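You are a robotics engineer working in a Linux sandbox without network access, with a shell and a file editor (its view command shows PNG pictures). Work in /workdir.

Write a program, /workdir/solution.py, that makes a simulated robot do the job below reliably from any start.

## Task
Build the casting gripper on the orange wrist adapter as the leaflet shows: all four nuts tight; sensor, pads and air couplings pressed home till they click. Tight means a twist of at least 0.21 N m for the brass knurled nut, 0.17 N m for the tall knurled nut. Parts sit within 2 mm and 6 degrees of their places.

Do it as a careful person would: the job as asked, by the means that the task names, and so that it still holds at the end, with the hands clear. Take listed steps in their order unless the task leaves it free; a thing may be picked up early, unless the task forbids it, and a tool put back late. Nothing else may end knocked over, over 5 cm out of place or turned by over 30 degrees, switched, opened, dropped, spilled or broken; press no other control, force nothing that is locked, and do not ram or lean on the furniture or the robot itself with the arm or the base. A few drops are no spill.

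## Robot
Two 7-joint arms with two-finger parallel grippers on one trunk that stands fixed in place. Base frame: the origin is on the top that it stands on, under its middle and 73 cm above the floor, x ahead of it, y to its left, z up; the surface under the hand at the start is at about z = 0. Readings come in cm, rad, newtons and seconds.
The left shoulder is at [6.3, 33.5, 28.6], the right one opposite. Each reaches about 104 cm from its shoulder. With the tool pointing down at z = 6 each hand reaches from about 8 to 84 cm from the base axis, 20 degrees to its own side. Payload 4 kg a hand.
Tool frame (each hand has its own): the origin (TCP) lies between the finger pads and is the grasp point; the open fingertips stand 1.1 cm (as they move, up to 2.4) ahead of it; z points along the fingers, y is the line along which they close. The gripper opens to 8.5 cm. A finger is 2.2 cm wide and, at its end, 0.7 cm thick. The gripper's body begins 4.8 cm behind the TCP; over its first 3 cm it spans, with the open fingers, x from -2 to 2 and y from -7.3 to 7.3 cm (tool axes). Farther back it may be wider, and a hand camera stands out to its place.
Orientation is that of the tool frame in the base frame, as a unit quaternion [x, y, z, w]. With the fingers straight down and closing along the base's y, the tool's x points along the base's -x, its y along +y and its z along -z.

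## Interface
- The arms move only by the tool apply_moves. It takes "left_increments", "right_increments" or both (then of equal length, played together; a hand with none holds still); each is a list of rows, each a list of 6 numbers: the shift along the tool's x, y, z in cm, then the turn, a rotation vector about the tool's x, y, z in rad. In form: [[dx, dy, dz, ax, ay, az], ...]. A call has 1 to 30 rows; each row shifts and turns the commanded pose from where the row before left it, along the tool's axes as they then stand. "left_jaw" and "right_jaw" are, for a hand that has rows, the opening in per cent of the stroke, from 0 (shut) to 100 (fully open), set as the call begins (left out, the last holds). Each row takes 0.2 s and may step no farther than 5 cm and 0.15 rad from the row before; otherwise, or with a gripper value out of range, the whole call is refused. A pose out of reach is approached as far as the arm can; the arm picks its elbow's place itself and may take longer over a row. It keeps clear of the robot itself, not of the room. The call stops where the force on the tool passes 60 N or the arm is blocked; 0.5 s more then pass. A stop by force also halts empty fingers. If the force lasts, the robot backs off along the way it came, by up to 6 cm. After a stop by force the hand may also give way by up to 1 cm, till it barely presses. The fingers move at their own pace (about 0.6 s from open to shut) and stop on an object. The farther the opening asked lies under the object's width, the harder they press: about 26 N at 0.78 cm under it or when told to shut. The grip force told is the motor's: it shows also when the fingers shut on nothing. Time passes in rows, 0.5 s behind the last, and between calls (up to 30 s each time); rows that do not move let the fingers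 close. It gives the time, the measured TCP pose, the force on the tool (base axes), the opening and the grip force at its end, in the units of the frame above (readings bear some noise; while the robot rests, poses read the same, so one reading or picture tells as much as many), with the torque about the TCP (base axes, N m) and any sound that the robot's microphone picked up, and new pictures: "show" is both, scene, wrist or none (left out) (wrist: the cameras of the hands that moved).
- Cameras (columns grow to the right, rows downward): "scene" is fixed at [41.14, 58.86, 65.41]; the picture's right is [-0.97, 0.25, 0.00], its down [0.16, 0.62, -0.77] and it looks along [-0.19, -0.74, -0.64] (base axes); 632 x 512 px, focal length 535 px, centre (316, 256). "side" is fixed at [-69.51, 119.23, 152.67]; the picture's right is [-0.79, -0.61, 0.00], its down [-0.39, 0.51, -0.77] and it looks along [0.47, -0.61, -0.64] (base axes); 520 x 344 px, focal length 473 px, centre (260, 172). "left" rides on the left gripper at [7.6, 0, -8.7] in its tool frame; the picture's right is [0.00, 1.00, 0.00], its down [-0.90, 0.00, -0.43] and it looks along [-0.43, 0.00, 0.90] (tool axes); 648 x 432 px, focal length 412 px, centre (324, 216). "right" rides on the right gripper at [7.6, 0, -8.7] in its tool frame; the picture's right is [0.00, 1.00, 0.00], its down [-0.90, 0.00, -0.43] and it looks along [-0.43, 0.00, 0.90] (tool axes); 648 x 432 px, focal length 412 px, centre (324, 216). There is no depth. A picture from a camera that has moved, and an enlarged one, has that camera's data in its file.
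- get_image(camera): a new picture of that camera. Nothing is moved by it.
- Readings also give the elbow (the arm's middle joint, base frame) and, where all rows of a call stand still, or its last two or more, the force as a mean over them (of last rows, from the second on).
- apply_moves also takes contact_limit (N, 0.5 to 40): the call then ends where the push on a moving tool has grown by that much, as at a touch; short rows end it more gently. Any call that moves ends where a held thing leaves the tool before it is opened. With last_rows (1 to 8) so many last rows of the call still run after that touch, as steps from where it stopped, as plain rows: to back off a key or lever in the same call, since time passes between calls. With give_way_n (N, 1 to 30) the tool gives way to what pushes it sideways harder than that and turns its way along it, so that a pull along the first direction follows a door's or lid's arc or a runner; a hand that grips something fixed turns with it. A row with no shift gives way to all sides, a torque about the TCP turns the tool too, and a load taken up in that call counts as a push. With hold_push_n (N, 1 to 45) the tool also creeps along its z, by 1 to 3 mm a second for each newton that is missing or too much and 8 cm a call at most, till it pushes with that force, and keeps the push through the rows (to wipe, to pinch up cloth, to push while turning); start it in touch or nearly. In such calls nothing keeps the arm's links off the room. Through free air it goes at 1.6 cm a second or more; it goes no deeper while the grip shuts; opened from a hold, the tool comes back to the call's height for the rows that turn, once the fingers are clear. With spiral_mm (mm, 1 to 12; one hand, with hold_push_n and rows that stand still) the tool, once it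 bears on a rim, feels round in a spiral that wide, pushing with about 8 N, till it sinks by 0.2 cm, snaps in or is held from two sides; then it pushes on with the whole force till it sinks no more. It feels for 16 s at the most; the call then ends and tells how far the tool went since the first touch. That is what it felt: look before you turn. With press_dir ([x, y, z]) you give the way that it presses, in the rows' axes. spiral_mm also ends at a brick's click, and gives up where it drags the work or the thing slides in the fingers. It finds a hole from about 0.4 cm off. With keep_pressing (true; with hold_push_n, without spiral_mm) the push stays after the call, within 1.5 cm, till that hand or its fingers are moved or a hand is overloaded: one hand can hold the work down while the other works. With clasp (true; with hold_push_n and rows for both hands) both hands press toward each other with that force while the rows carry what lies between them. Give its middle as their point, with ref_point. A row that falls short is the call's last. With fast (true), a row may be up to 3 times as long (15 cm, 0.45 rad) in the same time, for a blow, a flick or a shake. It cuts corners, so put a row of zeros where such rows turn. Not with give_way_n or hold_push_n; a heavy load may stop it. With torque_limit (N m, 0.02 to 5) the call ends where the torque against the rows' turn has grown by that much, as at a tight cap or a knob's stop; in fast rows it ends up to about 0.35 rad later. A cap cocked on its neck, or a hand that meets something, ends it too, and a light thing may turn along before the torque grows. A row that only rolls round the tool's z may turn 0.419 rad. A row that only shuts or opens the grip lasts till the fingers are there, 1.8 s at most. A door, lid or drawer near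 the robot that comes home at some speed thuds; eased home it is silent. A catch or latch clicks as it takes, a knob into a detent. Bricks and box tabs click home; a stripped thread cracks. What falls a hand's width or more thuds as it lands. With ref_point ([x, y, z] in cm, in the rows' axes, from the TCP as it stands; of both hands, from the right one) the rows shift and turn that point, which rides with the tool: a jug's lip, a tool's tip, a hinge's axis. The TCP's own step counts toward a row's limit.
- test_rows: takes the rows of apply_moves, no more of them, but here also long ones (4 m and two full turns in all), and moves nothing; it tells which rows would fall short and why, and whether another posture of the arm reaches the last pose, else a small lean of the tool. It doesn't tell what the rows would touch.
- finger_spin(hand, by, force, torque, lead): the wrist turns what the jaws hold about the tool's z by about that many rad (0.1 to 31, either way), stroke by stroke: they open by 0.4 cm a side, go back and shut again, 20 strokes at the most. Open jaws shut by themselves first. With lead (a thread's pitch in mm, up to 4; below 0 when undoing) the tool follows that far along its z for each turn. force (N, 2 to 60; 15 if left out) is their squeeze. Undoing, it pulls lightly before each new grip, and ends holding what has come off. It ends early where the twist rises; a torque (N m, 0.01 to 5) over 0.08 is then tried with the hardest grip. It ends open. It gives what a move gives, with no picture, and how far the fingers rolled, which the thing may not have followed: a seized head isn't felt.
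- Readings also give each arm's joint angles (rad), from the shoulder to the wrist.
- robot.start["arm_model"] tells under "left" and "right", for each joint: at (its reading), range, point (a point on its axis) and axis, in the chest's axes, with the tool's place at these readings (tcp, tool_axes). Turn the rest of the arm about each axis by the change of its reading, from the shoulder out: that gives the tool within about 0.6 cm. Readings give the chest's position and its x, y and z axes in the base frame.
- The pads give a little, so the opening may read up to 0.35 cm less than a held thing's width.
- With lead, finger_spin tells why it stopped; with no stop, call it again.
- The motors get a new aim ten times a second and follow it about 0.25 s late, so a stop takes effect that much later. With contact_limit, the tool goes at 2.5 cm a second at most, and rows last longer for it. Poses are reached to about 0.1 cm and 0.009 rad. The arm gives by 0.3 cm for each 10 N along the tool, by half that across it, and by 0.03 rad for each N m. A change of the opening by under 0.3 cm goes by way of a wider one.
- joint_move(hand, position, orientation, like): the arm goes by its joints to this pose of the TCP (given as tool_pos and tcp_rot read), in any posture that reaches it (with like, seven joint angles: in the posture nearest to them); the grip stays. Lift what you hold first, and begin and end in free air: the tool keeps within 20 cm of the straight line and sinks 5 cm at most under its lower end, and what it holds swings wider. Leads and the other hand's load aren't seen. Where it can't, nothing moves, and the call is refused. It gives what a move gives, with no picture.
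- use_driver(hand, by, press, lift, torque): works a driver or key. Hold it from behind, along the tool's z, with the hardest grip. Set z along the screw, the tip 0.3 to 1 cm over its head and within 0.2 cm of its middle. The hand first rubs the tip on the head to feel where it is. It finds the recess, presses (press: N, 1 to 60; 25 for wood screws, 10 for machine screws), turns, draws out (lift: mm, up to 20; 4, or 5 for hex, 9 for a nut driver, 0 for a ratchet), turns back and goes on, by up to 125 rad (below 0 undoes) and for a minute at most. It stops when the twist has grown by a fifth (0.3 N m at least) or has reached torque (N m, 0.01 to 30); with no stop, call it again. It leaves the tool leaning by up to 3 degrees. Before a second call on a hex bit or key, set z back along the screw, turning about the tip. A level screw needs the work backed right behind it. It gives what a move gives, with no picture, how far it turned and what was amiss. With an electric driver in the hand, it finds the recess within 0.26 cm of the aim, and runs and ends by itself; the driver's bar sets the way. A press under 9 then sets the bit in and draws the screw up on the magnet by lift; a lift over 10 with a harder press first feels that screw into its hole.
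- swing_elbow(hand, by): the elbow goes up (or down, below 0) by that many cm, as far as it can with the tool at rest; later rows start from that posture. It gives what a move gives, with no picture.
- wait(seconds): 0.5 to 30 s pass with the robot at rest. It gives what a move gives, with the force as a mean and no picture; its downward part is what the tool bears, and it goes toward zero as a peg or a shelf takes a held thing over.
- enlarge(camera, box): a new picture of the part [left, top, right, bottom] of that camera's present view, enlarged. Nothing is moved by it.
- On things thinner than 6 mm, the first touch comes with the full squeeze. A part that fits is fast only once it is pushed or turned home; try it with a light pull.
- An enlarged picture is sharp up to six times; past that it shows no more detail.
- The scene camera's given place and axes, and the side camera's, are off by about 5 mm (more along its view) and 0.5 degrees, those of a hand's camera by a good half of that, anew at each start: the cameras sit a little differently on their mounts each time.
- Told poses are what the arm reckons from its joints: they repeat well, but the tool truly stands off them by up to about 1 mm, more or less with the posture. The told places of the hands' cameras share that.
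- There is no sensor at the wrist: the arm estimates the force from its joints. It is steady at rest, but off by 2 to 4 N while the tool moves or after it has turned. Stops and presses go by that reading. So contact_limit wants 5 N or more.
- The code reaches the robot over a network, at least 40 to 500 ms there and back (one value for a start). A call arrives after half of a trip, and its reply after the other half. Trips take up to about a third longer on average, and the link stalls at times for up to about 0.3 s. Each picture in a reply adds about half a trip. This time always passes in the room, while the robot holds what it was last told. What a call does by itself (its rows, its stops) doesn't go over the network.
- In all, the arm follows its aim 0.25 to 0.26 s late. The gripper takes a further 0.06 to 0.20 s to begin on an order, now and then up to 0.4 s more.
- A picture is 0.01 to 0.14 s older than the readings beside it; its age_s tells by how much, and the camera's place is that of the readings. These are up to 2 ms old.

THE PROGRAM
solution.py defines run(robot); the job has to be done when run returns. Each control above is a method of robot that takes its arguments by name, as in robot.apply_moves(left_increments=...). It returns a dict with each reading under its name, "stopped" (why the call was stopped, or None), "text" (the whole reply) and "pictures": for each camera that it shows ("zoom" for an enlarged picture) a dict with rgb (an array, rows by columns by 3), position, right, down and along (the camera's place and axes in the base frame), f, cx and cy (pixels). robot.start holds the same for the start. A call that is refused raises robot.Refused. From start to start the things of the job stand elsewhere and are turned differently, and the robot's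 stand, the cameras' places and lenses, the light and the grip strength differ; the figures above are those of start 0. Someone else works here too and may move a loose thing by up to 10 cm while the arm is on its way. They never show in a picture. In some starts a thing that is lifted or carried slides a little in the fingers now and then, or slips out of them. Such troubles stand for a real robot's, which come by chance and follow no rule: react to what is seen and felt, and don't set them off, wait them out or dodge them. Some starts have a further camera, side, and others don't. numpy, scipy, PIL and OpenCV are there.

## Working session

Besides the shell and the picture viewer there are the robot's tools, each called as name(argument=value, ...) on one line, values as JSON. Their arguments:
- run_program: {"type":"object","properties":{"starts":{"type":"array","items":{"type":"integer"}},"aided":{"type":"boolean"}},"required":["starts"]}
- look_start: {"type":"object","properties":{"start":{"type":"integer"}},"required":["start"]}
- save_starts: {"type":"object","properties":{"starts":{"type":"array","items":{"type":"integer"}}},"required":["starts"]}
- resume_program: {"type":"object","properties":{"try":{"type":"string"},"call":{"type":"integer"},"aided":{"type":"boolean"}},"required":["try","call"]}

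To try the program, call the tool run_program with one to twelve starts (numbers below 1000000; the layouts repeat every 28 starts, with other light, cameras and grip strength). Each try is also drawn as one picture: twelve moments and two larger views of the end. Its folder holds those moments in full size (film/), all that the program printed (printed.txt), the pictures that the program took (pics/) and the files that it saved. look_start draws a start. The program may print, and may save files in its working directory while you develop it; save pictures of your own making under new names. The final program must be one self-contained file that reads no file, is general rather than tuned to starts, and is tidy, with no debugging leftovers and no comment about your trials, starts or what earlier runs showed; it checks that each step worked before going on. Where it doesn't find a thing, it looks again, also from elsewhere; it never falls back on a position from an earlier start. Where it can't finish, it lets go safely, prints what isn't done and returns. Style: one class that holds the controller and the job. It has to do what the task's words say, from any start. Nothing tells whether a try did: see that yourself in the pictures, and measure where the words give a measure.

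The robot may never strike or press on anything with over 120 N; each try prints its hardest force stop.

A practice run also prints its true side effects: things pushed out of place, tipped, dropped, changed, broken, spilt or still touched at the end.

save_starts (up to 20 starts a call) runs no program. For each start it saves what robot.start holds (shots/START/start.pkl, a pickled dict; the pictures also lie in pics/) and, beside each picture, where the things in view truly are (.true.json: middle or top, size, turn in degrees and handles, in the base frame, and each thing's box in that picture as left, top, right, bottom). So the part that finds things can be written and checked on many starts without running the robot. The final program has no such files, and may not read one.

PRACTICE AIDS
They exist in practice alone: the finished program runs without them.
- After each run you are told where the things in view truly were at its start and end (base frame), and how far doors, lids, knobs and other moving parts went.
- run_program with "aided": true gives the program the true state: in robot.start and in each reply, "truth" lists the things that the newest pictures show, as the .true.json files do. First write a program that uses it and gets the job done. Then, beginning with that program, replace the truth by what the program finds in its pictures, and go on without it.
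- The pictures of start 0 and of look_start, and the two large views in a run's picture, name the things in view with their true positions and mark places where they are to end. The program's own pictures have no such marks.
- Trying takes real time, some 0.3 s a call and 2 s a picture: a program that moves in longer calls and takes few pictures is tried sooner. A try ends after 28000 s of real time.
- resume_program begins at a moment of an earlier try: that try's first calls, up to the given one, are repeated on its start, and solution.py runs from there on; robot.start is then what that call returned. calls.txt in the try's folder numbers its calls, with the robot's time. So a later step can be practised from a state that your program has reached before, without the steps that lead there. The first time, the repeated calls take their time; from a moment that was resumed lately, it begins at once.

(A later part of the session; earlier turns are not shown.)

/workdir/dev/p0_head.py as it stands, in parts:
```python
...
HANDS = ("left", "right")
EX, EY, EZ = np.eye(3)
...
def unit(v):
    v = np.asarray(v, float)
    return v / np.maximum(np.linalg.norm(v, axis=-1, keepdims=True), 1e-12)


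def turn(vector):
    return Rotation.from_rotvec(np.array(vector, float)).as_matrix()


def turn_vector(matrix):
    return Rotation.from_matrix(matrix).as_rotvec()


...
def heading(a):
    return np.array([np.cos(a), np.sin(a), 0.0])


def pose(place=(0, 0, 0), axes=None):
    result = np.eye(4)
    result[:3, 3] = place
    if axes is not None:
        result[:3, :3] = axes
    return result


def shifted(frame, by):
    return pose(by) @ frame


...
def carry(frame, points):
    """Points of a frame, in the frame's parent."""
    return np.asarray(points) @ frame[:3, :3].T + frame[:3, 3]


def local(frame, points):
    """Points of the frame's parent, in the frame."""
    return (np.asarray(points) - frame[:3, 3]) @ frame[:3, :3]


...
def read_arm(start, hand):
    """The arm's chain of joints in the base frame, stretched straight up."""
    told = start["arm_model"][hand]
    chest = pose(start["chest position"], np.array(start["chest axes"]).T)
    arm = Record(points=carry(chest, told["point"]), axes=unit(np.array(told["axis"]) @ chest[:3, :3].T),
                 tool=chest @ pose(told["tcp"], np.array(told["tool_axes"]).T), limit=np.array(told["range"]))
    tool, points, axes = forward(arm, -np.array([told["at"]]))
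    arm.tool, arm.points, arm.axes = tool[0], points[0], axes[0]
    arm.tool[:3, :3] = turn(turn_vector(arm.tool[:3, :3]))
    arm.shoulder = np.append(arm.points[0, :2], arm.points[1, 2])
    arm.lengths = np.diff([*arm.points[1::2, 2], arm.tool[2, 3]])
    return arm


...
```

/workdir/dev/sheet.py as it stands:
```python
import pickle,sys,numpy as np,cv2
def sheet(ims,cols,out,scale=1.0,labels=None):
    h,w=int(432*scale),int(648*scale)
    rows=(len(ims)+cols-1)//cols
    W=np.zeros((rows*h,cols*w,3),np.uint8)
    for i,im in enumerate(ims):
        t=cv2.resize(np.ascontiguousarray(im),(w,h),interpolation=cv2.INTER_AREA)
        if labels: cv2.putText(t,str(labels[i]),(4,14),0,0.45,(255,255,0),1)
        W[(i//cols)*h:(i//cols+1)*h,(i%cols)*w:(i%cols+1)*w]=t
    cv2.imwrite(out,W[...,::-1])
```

View /workdir/pics/a.png

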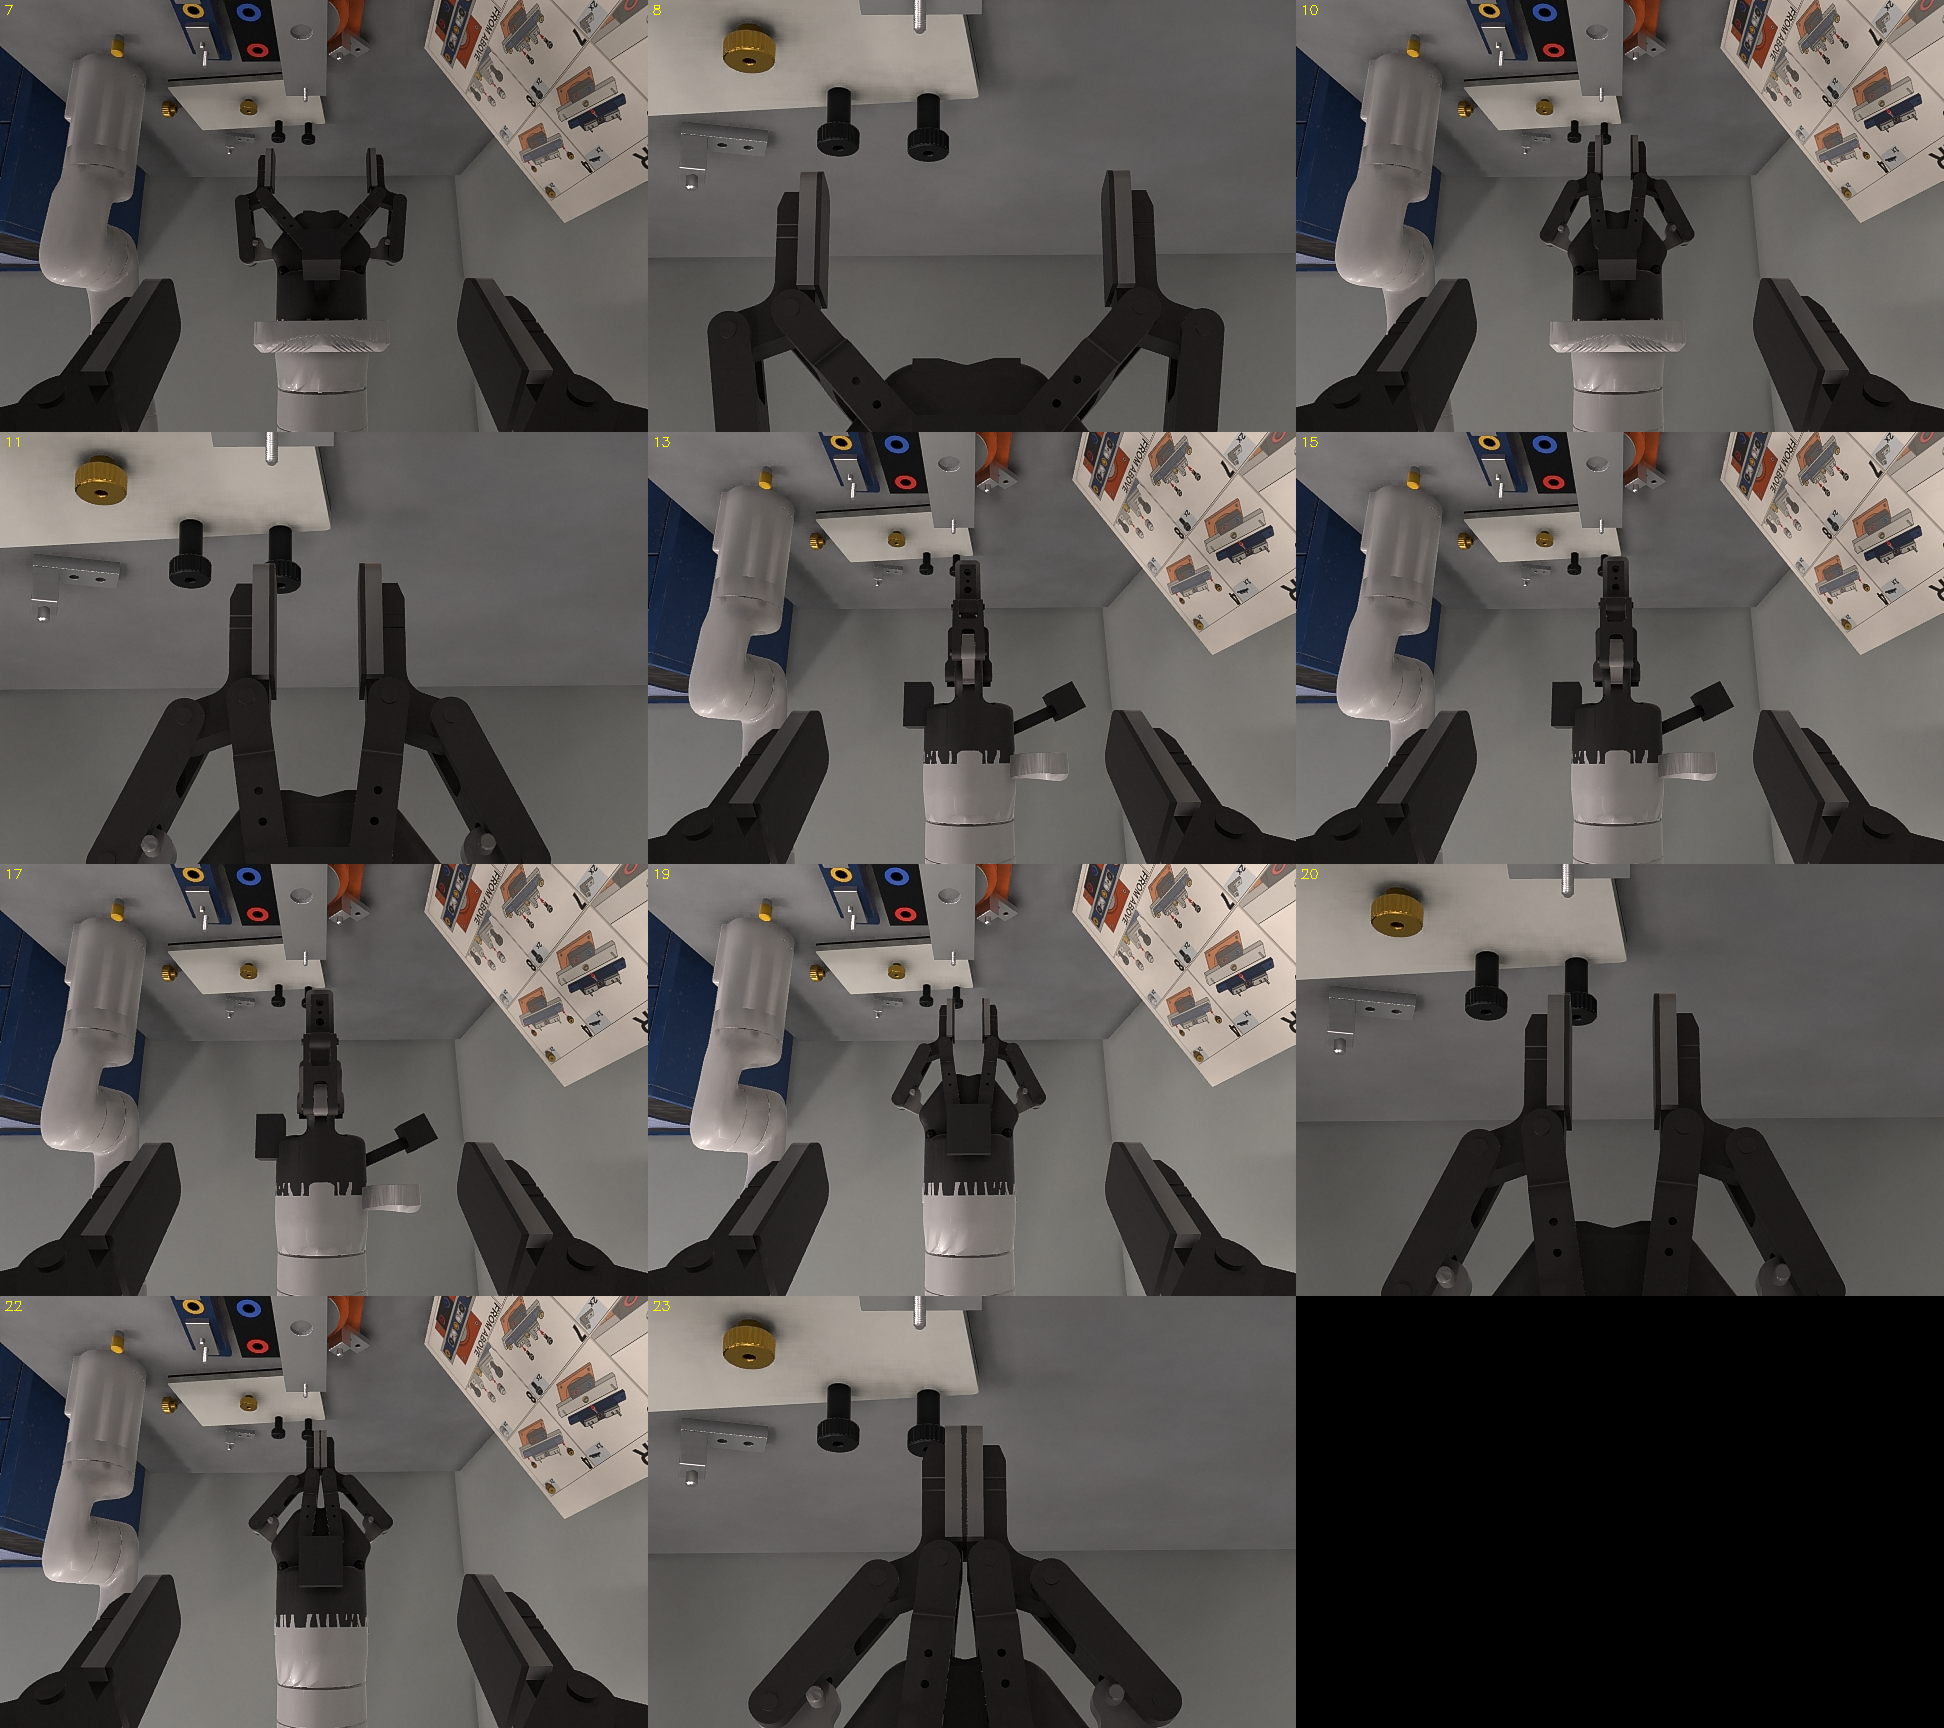

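View /workdir/pics/b.png

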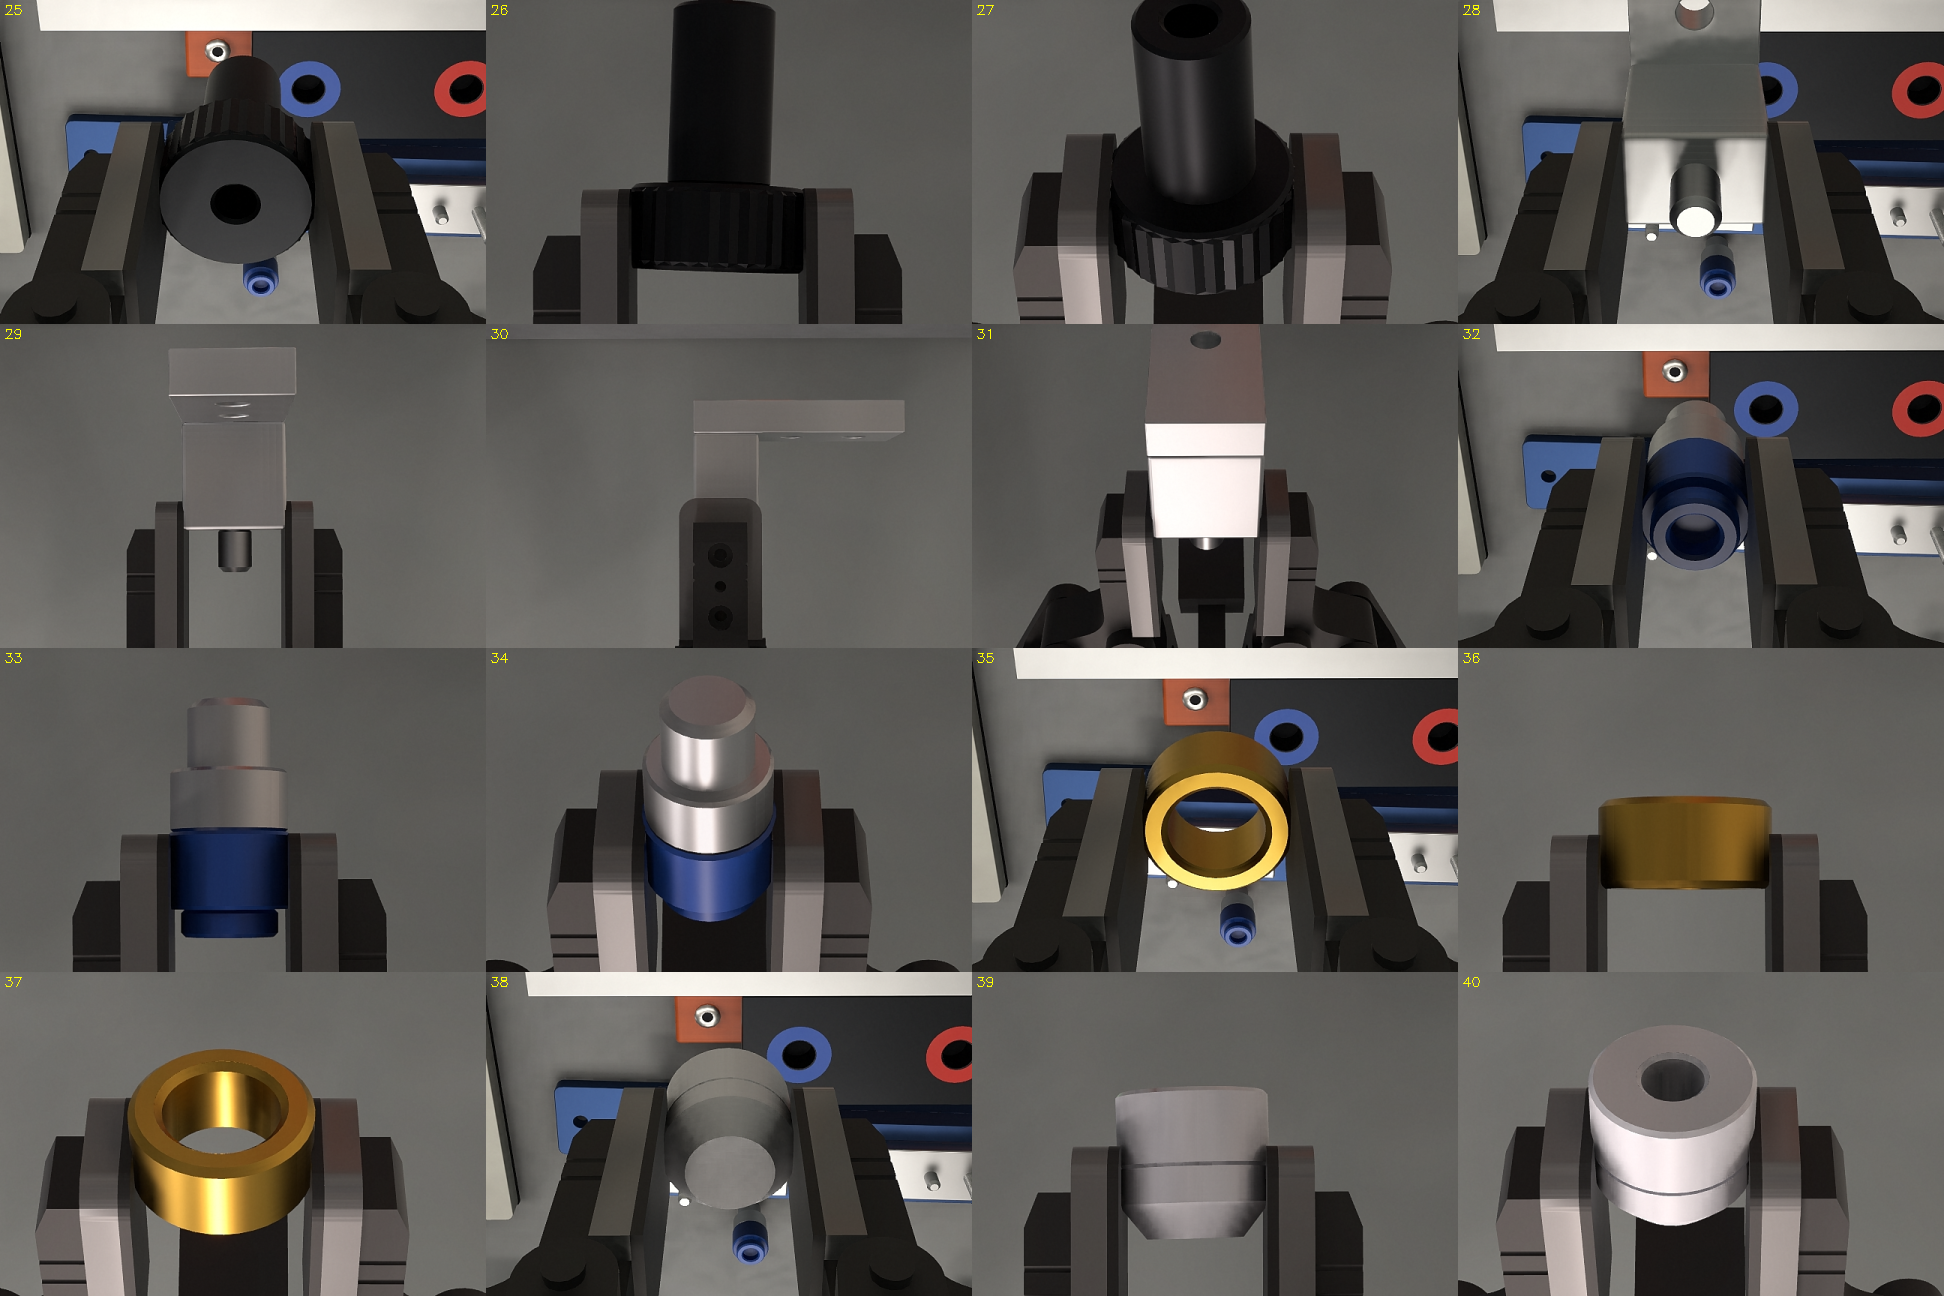

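```bash
cd /workdir
cat > dev/p1_shapes.py <<'E'


# ---------------------------------------------------------------- shapes

def block(x, y, z, colour):
    return Record(low=np.array([x[0], y[0], z[0]], float), high=np.array([x[1], y[1], z[1]], float),
                  profile=None, colour=colour)


def turned(profile, colour, x=0.0, y=0.0):
    """A round solid about z, from (radius, height) pairs going up; the colour None makes it a hole."""
    profile = np.array(profile, float)
    profile[:, 1] += np.arange(len(profile)) * 1e-6
    radius = profile[:, 0].max()
    return Record(low=np.array([x - radius, y - radius, profile[0, 1]]), profile=profile, colour=colour,
                  high=np.array([x + radius, y + radius, profile[-1, 1]]), at=np.array([x, y, 0.0]))


def rod(radius, bottom, top, colour, x=0.0, y=0.0, bevel=(0, 0)):
    lower = [(radius - bevel[0], bottom)] * bool(bevel[0]) + [(radius, bottom + bevel[0])]
    upper = [(radius, top - bevel[1])] + [(radius - bevel[1], top)] * bool(bevel[1])
    return turned(lower + upper, colour, x, y)


def solid_gap(solid, points):
    """About how far points lie outside a solid; below 0 inside."""
    x, y, z = points[..., 0], points[..., 1], points[..., 2]
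    gap = np.maximum(solid.low[2] - z, z - solid.high[2])
    if solid.profile is not None:
        radius = np.interp(z, solid.profile[:, 1], solid.profile[:, 0])
        return np.maximum(gap, np.hypot(x - solid.at[0], y - solid.at[1]) - radius)
    gap = np.maximum(gap, np.maximum(solid.low[0] - x, x - solid.high[0]))
    return np.maximum(gap, np.maximum(solid.low[1] - y, y - solid.high[1]))


def shape_gap(shape, points):
    gap = np.min([solid_gap(solid, points) for solid in shape.solids], axis=0)
    for hole in shape.holes:
        gap = np.maximum(gap, -solid_gap(hole, points))
    return gap


def solid_edges(solid, spacing):
    """Points along a solid's edges, with the edges' directions and the length that each point stands for."""
    if solid.profile is not None:
        for radius, z in solid.profile:
            count = max(12, int(2 * np.pi * radius / spacing))
            a = (np.arange(count) + 0.5) * 2 * np.pi / count
            yield (solid.at + np.column_stack([radius * np.cos(a), radius * np.sin(a), np.full(count, z)]),
                   np.column_stack([-np.sin(a), np.cos(a), np.zeros(count)]), 2 * np.pi * radius / count)
        return
    size = solid.high - solid.low
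    for axis, a, b in itertools.product(range(3), (0, 1), (0, 1)):
        count = max(2, int(size[axis] / (spacing * max(1, size[axis] / 8))))
        share = np.roll(np.column_stack([(np.arange(count) + 0.5) / count, np.full(count, a), np.full(count, b)]), axis, 1)
        yield solid.low + share * size, np.tile(np.eye(3)[axis], (count, 1)), size[axis] / count


def make_shape(*pieces, spacing=0.22):
    """A thing made of solids and holes, with the edges that can show on it."""
    shape = Record(solids=[p for p in pieces if p.colour], holes=[p for p in pieces if not p.colour], spacing=spacing)
    shape.low = np.min([s.low for s in shape.solids], axis=0)
    shape.high = np.max([s.high for s in shape.solids], axis=0)
    shape.middle, shape.radius = (shape.low + shape.high) / 2, np.linalg.norm(shape.high - shape.low) / 2
    runs = [run for piece in pieces for run in solid_edges(piece, spacing)]
    points, ways = np.vstack([r[0] for r in runs]), np.vstack([r[1] for r in runs])
    lengths = np.concatenate([np.full(len(r[0]), r[2]) for r in runs])
    side = unit(np.cross(ways, [0.31, 0.17, 0.93]))
    a = np.arange(24)[:, None, None] * np.pi / 12
    around = points + 0.012 * (np.cos(a) * side + np.sin(a) * np.cross(ways, side))
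    inside = shape_gap(shape, around) < 0
    colours = np.array([s.colour for s in shape.solids])[np.argmin([solid_gap(s, around) for s in shape.solids], axis=0)]
    mixed = [len(set(c[i])) > 1 for c, i in zip(colours.T, inside.T)]
    filled = inside.sum(axis=0)
    real = (filled > 0) & (filled < 24) & ((np.abs(filled - 12) > 1) | mixed)
    _, first = np.unique(points[real].round(2), axis=0, return_index=True)
    shape.points, shape.ways, shape.lengths = points[real][first], ways[real][first], lengths[real][first]
    return shape


def outline_edges(shape, eye):
    """The lines where the round faces of a shape turn away from the eye."""
    points, ways, lengths = [np.zeros((0, 3))], [np.zeros((0, 3))], [np.zeros(0)]
    for solid in shape.solids:
        if solid.profile is None:
            continue
        x, y, z = eye - solid.at
        for (r0, z0), (r1, z1) in zip(solid.profile, solid.profile[1:]):
            lean = (r0 + (r1 - r0) / (z1 - z0) * (z - z0)) / max(np.hypot(x, y), 1e-6)
            if z1 - z0 < 0.15 or abs(lean) >= 1:
                continue
            count = int((z1 - z0) / shape.spacing) + 1
            for sign in (-1, 1):
                out = heading(np.arctan2(y, x) + sign * np.arccos(lean))
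                start, run = solid.at + r0 * out + z0 * EZ, (r1 - r0) * out + (z1 - z0) * EZ
                points.append(start + np.outer((np.arange(count) + 0.5) / count, run))
                ways.append(np.tile(unit(run), (count, 1)))
                lengths.append(np.full(count, np.linalg.norm(run) / count))
    points, ways, lengths = np.vstack(points), np.vstack(ways), np.concatenate(lengths)
    keep = np.abs(shape_gap(shape, points)) < 0.01
    return points[keep], ways[keep], lengths[keep]


def hidden(shape, points, eye):
    """Which points the shape hides from the eye, all in the shape's frame."""
    result = np.zeros(len(points), bool)
    rays = unit(eye - points)
    scale = 1 / np.where(np.abs(rays) < 1e-9, 1e-9, rays)
    for solid in shape.solids:
        a, b = (solid.low + 0.008 - points) * scale, (solid.high - 0.008 - points) * scale
        near, far = np.maximum(np.minimum(a, b).max(axis=1), 0.015), np.maximum(a, b).min(axis=1)
        hit = np.flatnonzero((far > near) & ~result)
        if len(hit):
            along = near[hit, None] + (far - near)[hit, None] * np.linspace(0.1, 0.98, 10) ** 2
            probes = points[hit, None] + along[..., None] * rays[hit, None]
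            inside = solid_gap(solid, probes) < -0.004
            for hole in shape.holes:
                inside &= solid_gap(hole, probes) > 0.004
            result[hit] = inside.any(axis=1)
    return result


def shown_edges(shape, frame, eye, screens=()):
    """Edge points of a placed shape that the eye sees past the shape itself and past the screens."""
    own_eye = local(frame, eye)
    points, ways, lengths = (np.concatenate(pair) for pair in
                             zip((shape.points, shape.ways, shape.lengths), outline_edges(shape, own_eye)))
    keep = ~hidden(shape, points, own_eye)
    points, ways, lengths = carry(frame, points[keep]), ways[keep] @ frame[:3, :3].T, lengths[keep]
    for other, place in screens:
        keep = ~hidden(other, local(place, points), local(place, eye))
        points, ways, lengths = points[keep], ways[keep], lengths[keep]
    return points, ways, lengths
E
cat > dev/p3_vision.py <<'E'


# ---------------------------------------------------------------- pictures

OPPONENT = np.array([[0.333, 0.333, 0.333], [0.7, -0.7, 0.0], [0.4, 0.4, -0.8]], np.float32)


def make_view(picture, hand=None, mount=np.eye(4), screens=()):
    """A picture with its camera, and the strength and doubled direction of its edges."""
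    told = pose(picture["position"], np.column_stack([picture[k] for k in ("right", "down", "along")]))
    told[:3, :3] = turn(turn_vector(told[:3, :3]))
    view = Record(rgb=picture["rgb"], told=told, camera=told @ mount, hand=hand, screens=list(screens), f=picture["f"],
                  centre=np.array([picture["cx"], picture["cy"]]) - 0.5, size=np.array(picture["rgb"].shape[1::-1]))
    view.tones = np.log(cv2.GaussianBlur(view.rgb.astype(np.float32), (0, 0), 0.8) + 25) @ OPPONENT.T
    gx, gy = (cv2.Sobel(view.tones, cv2.CV_32F, *order, scale=1 / 8) for order in ((1, 0), (0, 1)))
    view.edges = cv2.GaussianBlur(np.dstack([(gx * gx - gy * gy).sum(axis=2), 2 * (gx * gy).sum(axis=2)]), (0, 0), 0.6)
    view.faint = max(0.007, 3 * float(np.sqrt(np.median(np.linalg.norm(view.edges, axis=2)))))
    return view


def project(view, points):
    seen = local(view.camera, points)
    depth = np.maximum(seen[..., 2], 0.5)
    return seen[..., :2] / depth[..., None] * view.f + view.centre, depth


def in_picture(view, pixels, border=2):
    return np.all((pixels > border) & (pixels < view.size - 1 - border), axis=-1)


def sight(view, pixels):
    pixels = np.asarray(pixels, float)
    rays = np.concatenate([(pixels - view.centre) / view.f, np.ones(pixels.shape[:-1] + (1,))], axis=-1)
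    return unit(rays @ view.camera[:3, :3].T)


def on_level(view, pixels, z):
    """Where the lines of sight through pixels meet the level z."""
    rays, eye = sight(view, pixels), view.camera[:3, 3]
    return eye + rays * ((z - eye[2]) / np.minimum(rays[..., 2:], -1e-3))


def sample(image, pixels):
    grid = pixels.astype(np.float32).reshape(len(pixels), -1, 2)
    values = cv2.remap(image, grid, None, cv2.INTER_LINEAR)
    return values.reshape(pixels.shape[:-1] + image.shape[2:])


def drawn_edges(view, shape, frame, screens=()):
    """The shape's edges as the view shows them: points, pixels, normals in the picture, lengths in cm, depths."""
    points, ways, lengths = shown_edges(shape, frame, view.camera[:3, 3], [*view.screens, *screens])
    pixels, depth = project(view, points)
    run = (project(view, points + 0.01 * ways)[0] - pixels) * (100 * depth / view.f)[:, None]
    keep = in_picture(view, pixels) & (np.linalg.norm(run, axis=1) > 0.15)
    return Record(points=points[keep], pixels=pixels[keep], normals=unit(run[keep])[:, ::-1] * [1, -1],
                  lengths=(lengths * np.minimum(np.linalg.norm(run, axis=1), 1))[keep], depth=depth[keep])


def doubled(normals):
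    return np.stack([normals[..., 0] ** 2 - normals[..., 1] ** 2, 2 * normals[..., 0] * normals[..., 1]], axis=-1)


def nearest_edges(view, drawn, reach):
    """For each drawn point, how many pixels off the best edge within reach lies, and how clear it is (0 to 1)."""
    span = max(2.0, reach * view.f / np.median(drawn.depth))
    steps = np.arange(-int(span) - 1, int(span) + 2)
    probes = drawn.pixels[:, None] + steps[:, None] * drawn.normals[:, None]
    along = 1.5 * drawn.normals[:, None, ::-1] * [1, -1]
    field = sum(sample(view.edges, probes + k * along) for k in (-1, 0, 1)) / 3
    power = np.sqrt(np.maximum(np.sum(field * doubled(drawn.normals)[:, None], axis=2), 0))
    before, peak, after = power[:, :-2], power[:, 1:-1], power[:, 2:]
    clear = peak ** 2 / (peak ** 2 + view.faint ** 2) * ((peak >= before) & (peak > after))
    best = np.argmax(clear * peak ** 0.3 * np.exp(-(steps[1:-1] / span) ** 2), axis=1)
    before, peak, after, clear = (a[np.arange(len(best)), best] for a in (before, peak, after, clear))
    return steps[1:-1][best] + np.clip((after - before) / np.maximum(2 * (2 * peak - before - after), 1e-9), -0.5, 0.5), clear


def edge_terms(view, shape, frame, reach, screens=()):
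    """How far (cm) the picture's edges lie from the shape's, along which directions, and how much each counts."""
    drawn = drawn_edges(view, shape, frame, screens)
    if len(drawn.points) < 4:
        return None
    offsets, clear = nearest_edges(view, drawn, reach)
    slant = np.sum(drawn.normals * (drawn.pixels - view.centre), axis=1) / view.f
    drawn.across = np.column_stack([drawn.normals, -slant]) @ view.camera[:3, :3].T
    drawn.miss = offsets * drawn.depth / view.f
    drawn.scale = np.maximum(reach / 2, 0.8 * drawn.depth / view.f)
    drawn.match = clear / (1 + (drawn.miss / drawn.scale) ** 2) ** 2
    drawn.weight = drawn.match * drawn.lengths / drawn.scale ** 2
    return drawn


def moved(frame, change, about):
    return pose(about + change[:3], turn(change[3:])) @ shifted(frame, -about)


def fit(shape, frame, views, reaches, slack=(1, 1, 1, 0.5, 0.5, 0.5), screens=(), axes=np.eye(3)):
    """Moves a shape till its edges lie on those in the views; slack is how far it may shift and turn, along axes."""
    basis = np.kron(np.eye(2), axes)
    hold = basis @ np.diag(1 / np.square(slack)) @ basis.T
    total = np.zeros(6)
    for reach in reaches:
        middle = carry(frame, shape.middle)
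        normal, pull = hold.copy(), -hold @ total
        for terms in filter(None, (edge_terms(view, shape, frame, reach, screens) for view in views)):
            rates = np.hstack([terms.across, np.cross(terms.points - middle, terms.across)])
            normal += rates.T @ (rates * terms.weight[:, None])
            pull += rates.T @ (terms.miss * terms.weight)
        change = np.linalg.solve(normal, pull)
        frame, total = moved(frame, change, middle), total + change
    return frame


def agreement(shape, frame, views, reach=0.06, screens=()):
    """The length of the shape's edges that the views bear out, and the length that they should show."""
    terms = list(filter(None, (edge_terms(view, shape, frame, reach, screens) for view in views)))
    return sum(t.match @ t.lengths for t in terms), sum(t.lengths.sum() for t in terms) + 1e-6


def calibrate(shape, frame, views, mounts, reaches):
    """Fits a level shape and the hand cameras' mounts together; the views and the mounts are updated."""
    size = 6 + 6 * len(HANDS)
    hold = np.diag(1 / np.square([5, 5, 0.3, 0.003, 0.003, 0.2] + ([0.3] * 3 + [0.008] * 3) * len(HANDS)))
    for reach in reaches:
        state = np.concatenate([[0, 0, frame[2, 3]], turn_vector(frame[:3, :3]) * [1, 1, 0]]
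                               + [np.append(mounts[h][:3, 3], turn_vector(mounts[h][:3, :3])) for h in HANDS])
        normal, pull = hold.copy(), -hold @ state
        for view in views:
            terms = edge_terms(view, shape, frame, reach)
            if terms:
                rates, first = np.zeros((len(terms.miss), size)), 6 + 6 * HANDS.index(view.hand)
                rates[:, :6] = np.hstack([terms.across, np.cross(terms.points - frame[:3, 3], terms.across)])
                across = terms.across @ view.camera[:3, :3]
                rates[:, first:first + 6] = -np.hstack([across, np.cross(local(view.camera, terms.points), across)])
                normal += rates.T @ (rates * terms.weight[:, None])
                pull += rates.T @ (terms.miss * terms.weight)
        change = np.linalg.solve(normal, pull).reshape(-1, 6)
        frame = moved(frame, change[0], frame[:3, 3])
        for hand, step in zip(HANDS, change[1:]):
            mounts[hand] = mounts[hand] @ pose(step[:3], turn(step[3:]))
        for view in views:
            view.camera = view.told @ mounts[view.hand]
    return frame
E
cat > dev/devlib.py <<'E'
import pickle,sys,json,glob,time
import numpy as np, cv2
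np.set_printoptions(precision=3,suppress=True,linewidth=160)
def load(*parts):
    g={}
    exec(compile(''.join(open(f'/workdir/dev/{p}.py').read() for p in parts),'/workdir/dev/_all.py','exec'),g)
    open('/workdir/dev/_all.py','w').write(''.join(open(f'/workdir/dev/{p}.py').read() for p in parts))
    return g
from sheet import sheet
E
python3 - <<'E'
import sys; sys.path.insert(0,'dev')
from devlib import *
L=pickle.load(open('runs/007_start0/log.pkl','rb'))
I=[0,1,2,3,4,5,6,41,45]
sheet([L[i]['pic']['rgb'] for i in I],3,'pics/a.png',1,I)
E
```

```text
(no output)
```

View /workdir/pics/a.png

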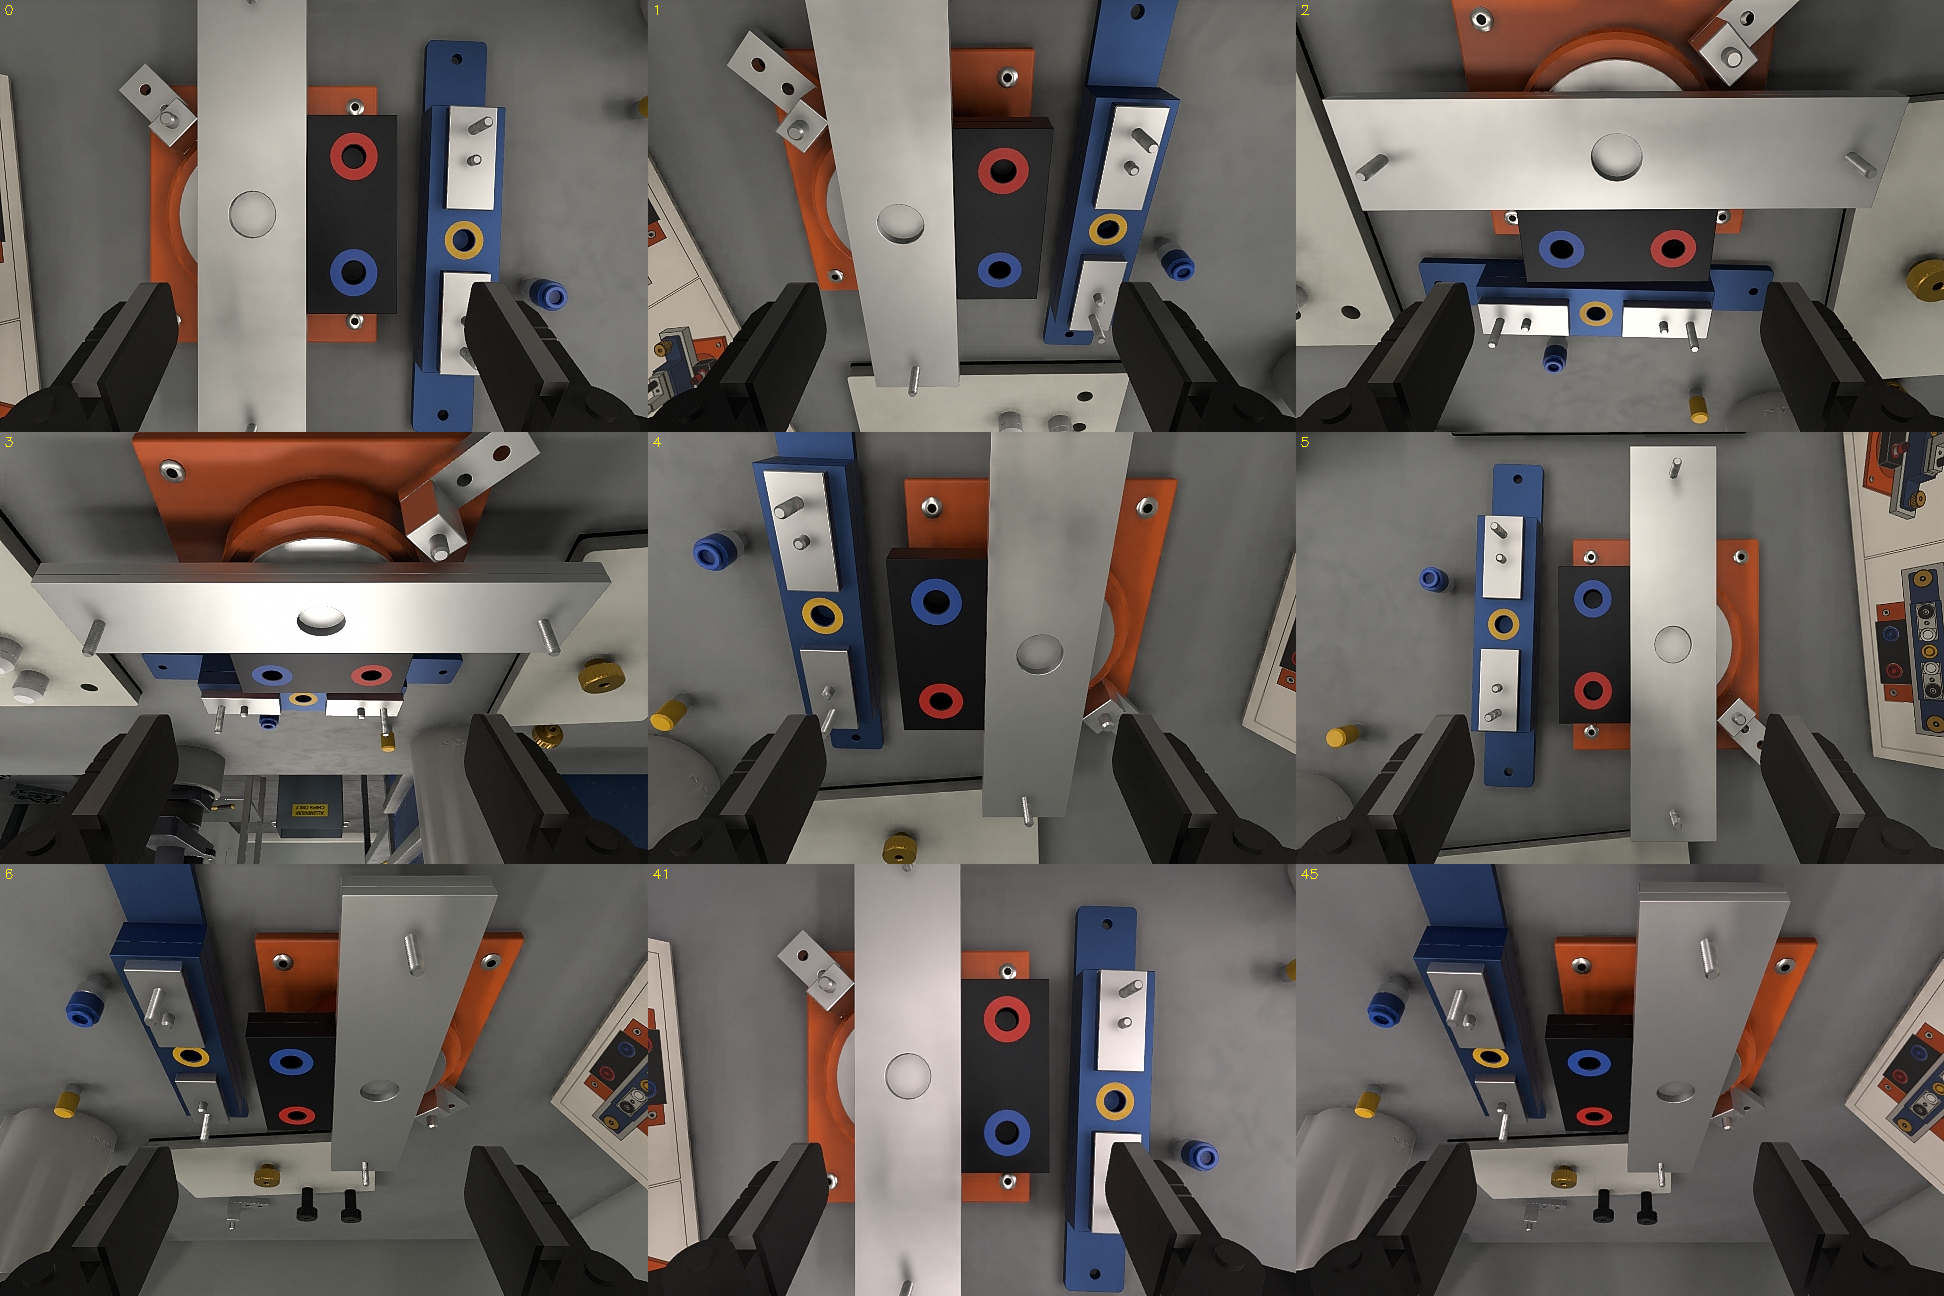

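```bash
cd /workdir; python3 - <<'E'
import sys; sys.path.insert(0,'dev')
from devlib import *
globals().update(load('p0_head','p1_shapes','p3_vision'))
L=pickle.load(open('runs/007_start0/log.pkl','rb'))
V={i:make_view(L[i]['pic']) for i in range(7)}
def tri(**k):
    A=np.zeros((3,3));b=np.zeros(3)
    for n,p in k.items():
        v=V[int(n[1:])];d=sight(v,p);M=np.eye(3)-np.outer(d,d);A+=M;b+=M@v.camera[:3,3]
    return np.linalg.solve(A,b)
for n,p in dict(blue=tri(v0=(353,272),v5=(296,166),v2=(265,249),v4=(288,169)),red=tri(v0=(353,156),v5=(296,259),v2=(377,248),v4=(292,269)),
 recess=tri(v0=(252,214),v5=(376,212),v2=(321,157),v4=(391,222)),yellow=tri(v0=(464,240),v5=(207,192),v2=(300,313),v4=(174,184)),
 bar1=tri(v5=(420,15),v2=(28,98),v6=(497,31)),bar2=tri(v5=(334,409),v2=(575,207),v4=(335,385)),
 stud=tri(v2=(65,176),v6=(418,106),v3=(90,220)),stud2=tri(v2=(574,173),v4=(380,391),v3=(551,219)),
 blk=tri(v0=(397,313),v5=(263,135),v4=(239,126)),blk2=tri(v0=(397,115),v5=(263,291),v4=(256,297)),
 orn=tri(v0=(377,341),v5=(277,108),v4=(258,47)),orn2=tri(v0=(150,341),v5=(462,109),v4=(529,47)),
 fh=tri(v0=(457,59),v5=(212,340),v2=(457,291),v4=(208,305)),fh2=tri(v0=(443,415),v5=(222,47),v3=(162,235)),
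 dow=tri(v2=(230,327),v4=(151,111)),st=tri(v2=(197,344),v4=(134,81)),dow2=tri(v0=(474,160),v2=(368,330)),st2=tri(v0=(488,121),v2=(399,347)),
 jaw=tri(v0=(498,108),v2=(412,338),v1=(521,107)),jaw2=tri(v0=(446,209),v2=(328,306),v1=(447,208)),
 top=tri(v0=(505,107),v1=(531,99)),top2=tri(v4=(104,31),v6=(110,93))).items(): print(n,p)
E
```

```text
blue [ 30.164 -14.591   5.051]
red [ 30.162 -21.134   5.027]
recess [ 35.84  -17.855   4.986]
yellow [ 23.325 -16.325   3.176]
bar1 [38.851 -3.934  5.153]
bar2 [ 32.825 -31.789   4.985]
stud [35.824 -5.916  7.205]
stud2 [ 35.784 -29.735   7.049]
blk [ 27.755 -12.348   4.942]
blk2 [ 27.762 -23.432   5.017]
orn [28.263 -9.299  0.312]
orn2 [43.516 -9.299  0.229]
fh [ 22.913 -28.308   0.352]
fh2 [23.804 -4.324  0.471]
dow [ 23.407 -11.654   4.567]
st [23.605 -9.872  6.207]
dow2 [ 23.45  -20.986   4.838]
st2 [ 23.149 -22.907   6.047]
jaw [ 21.804 -24.196   4.014]
jaw2 [ 24.748 -18.264   3.923]
top [ 21.113 -24.441   3.44 ]
top2 [21.516 -8.163  3.616]
```

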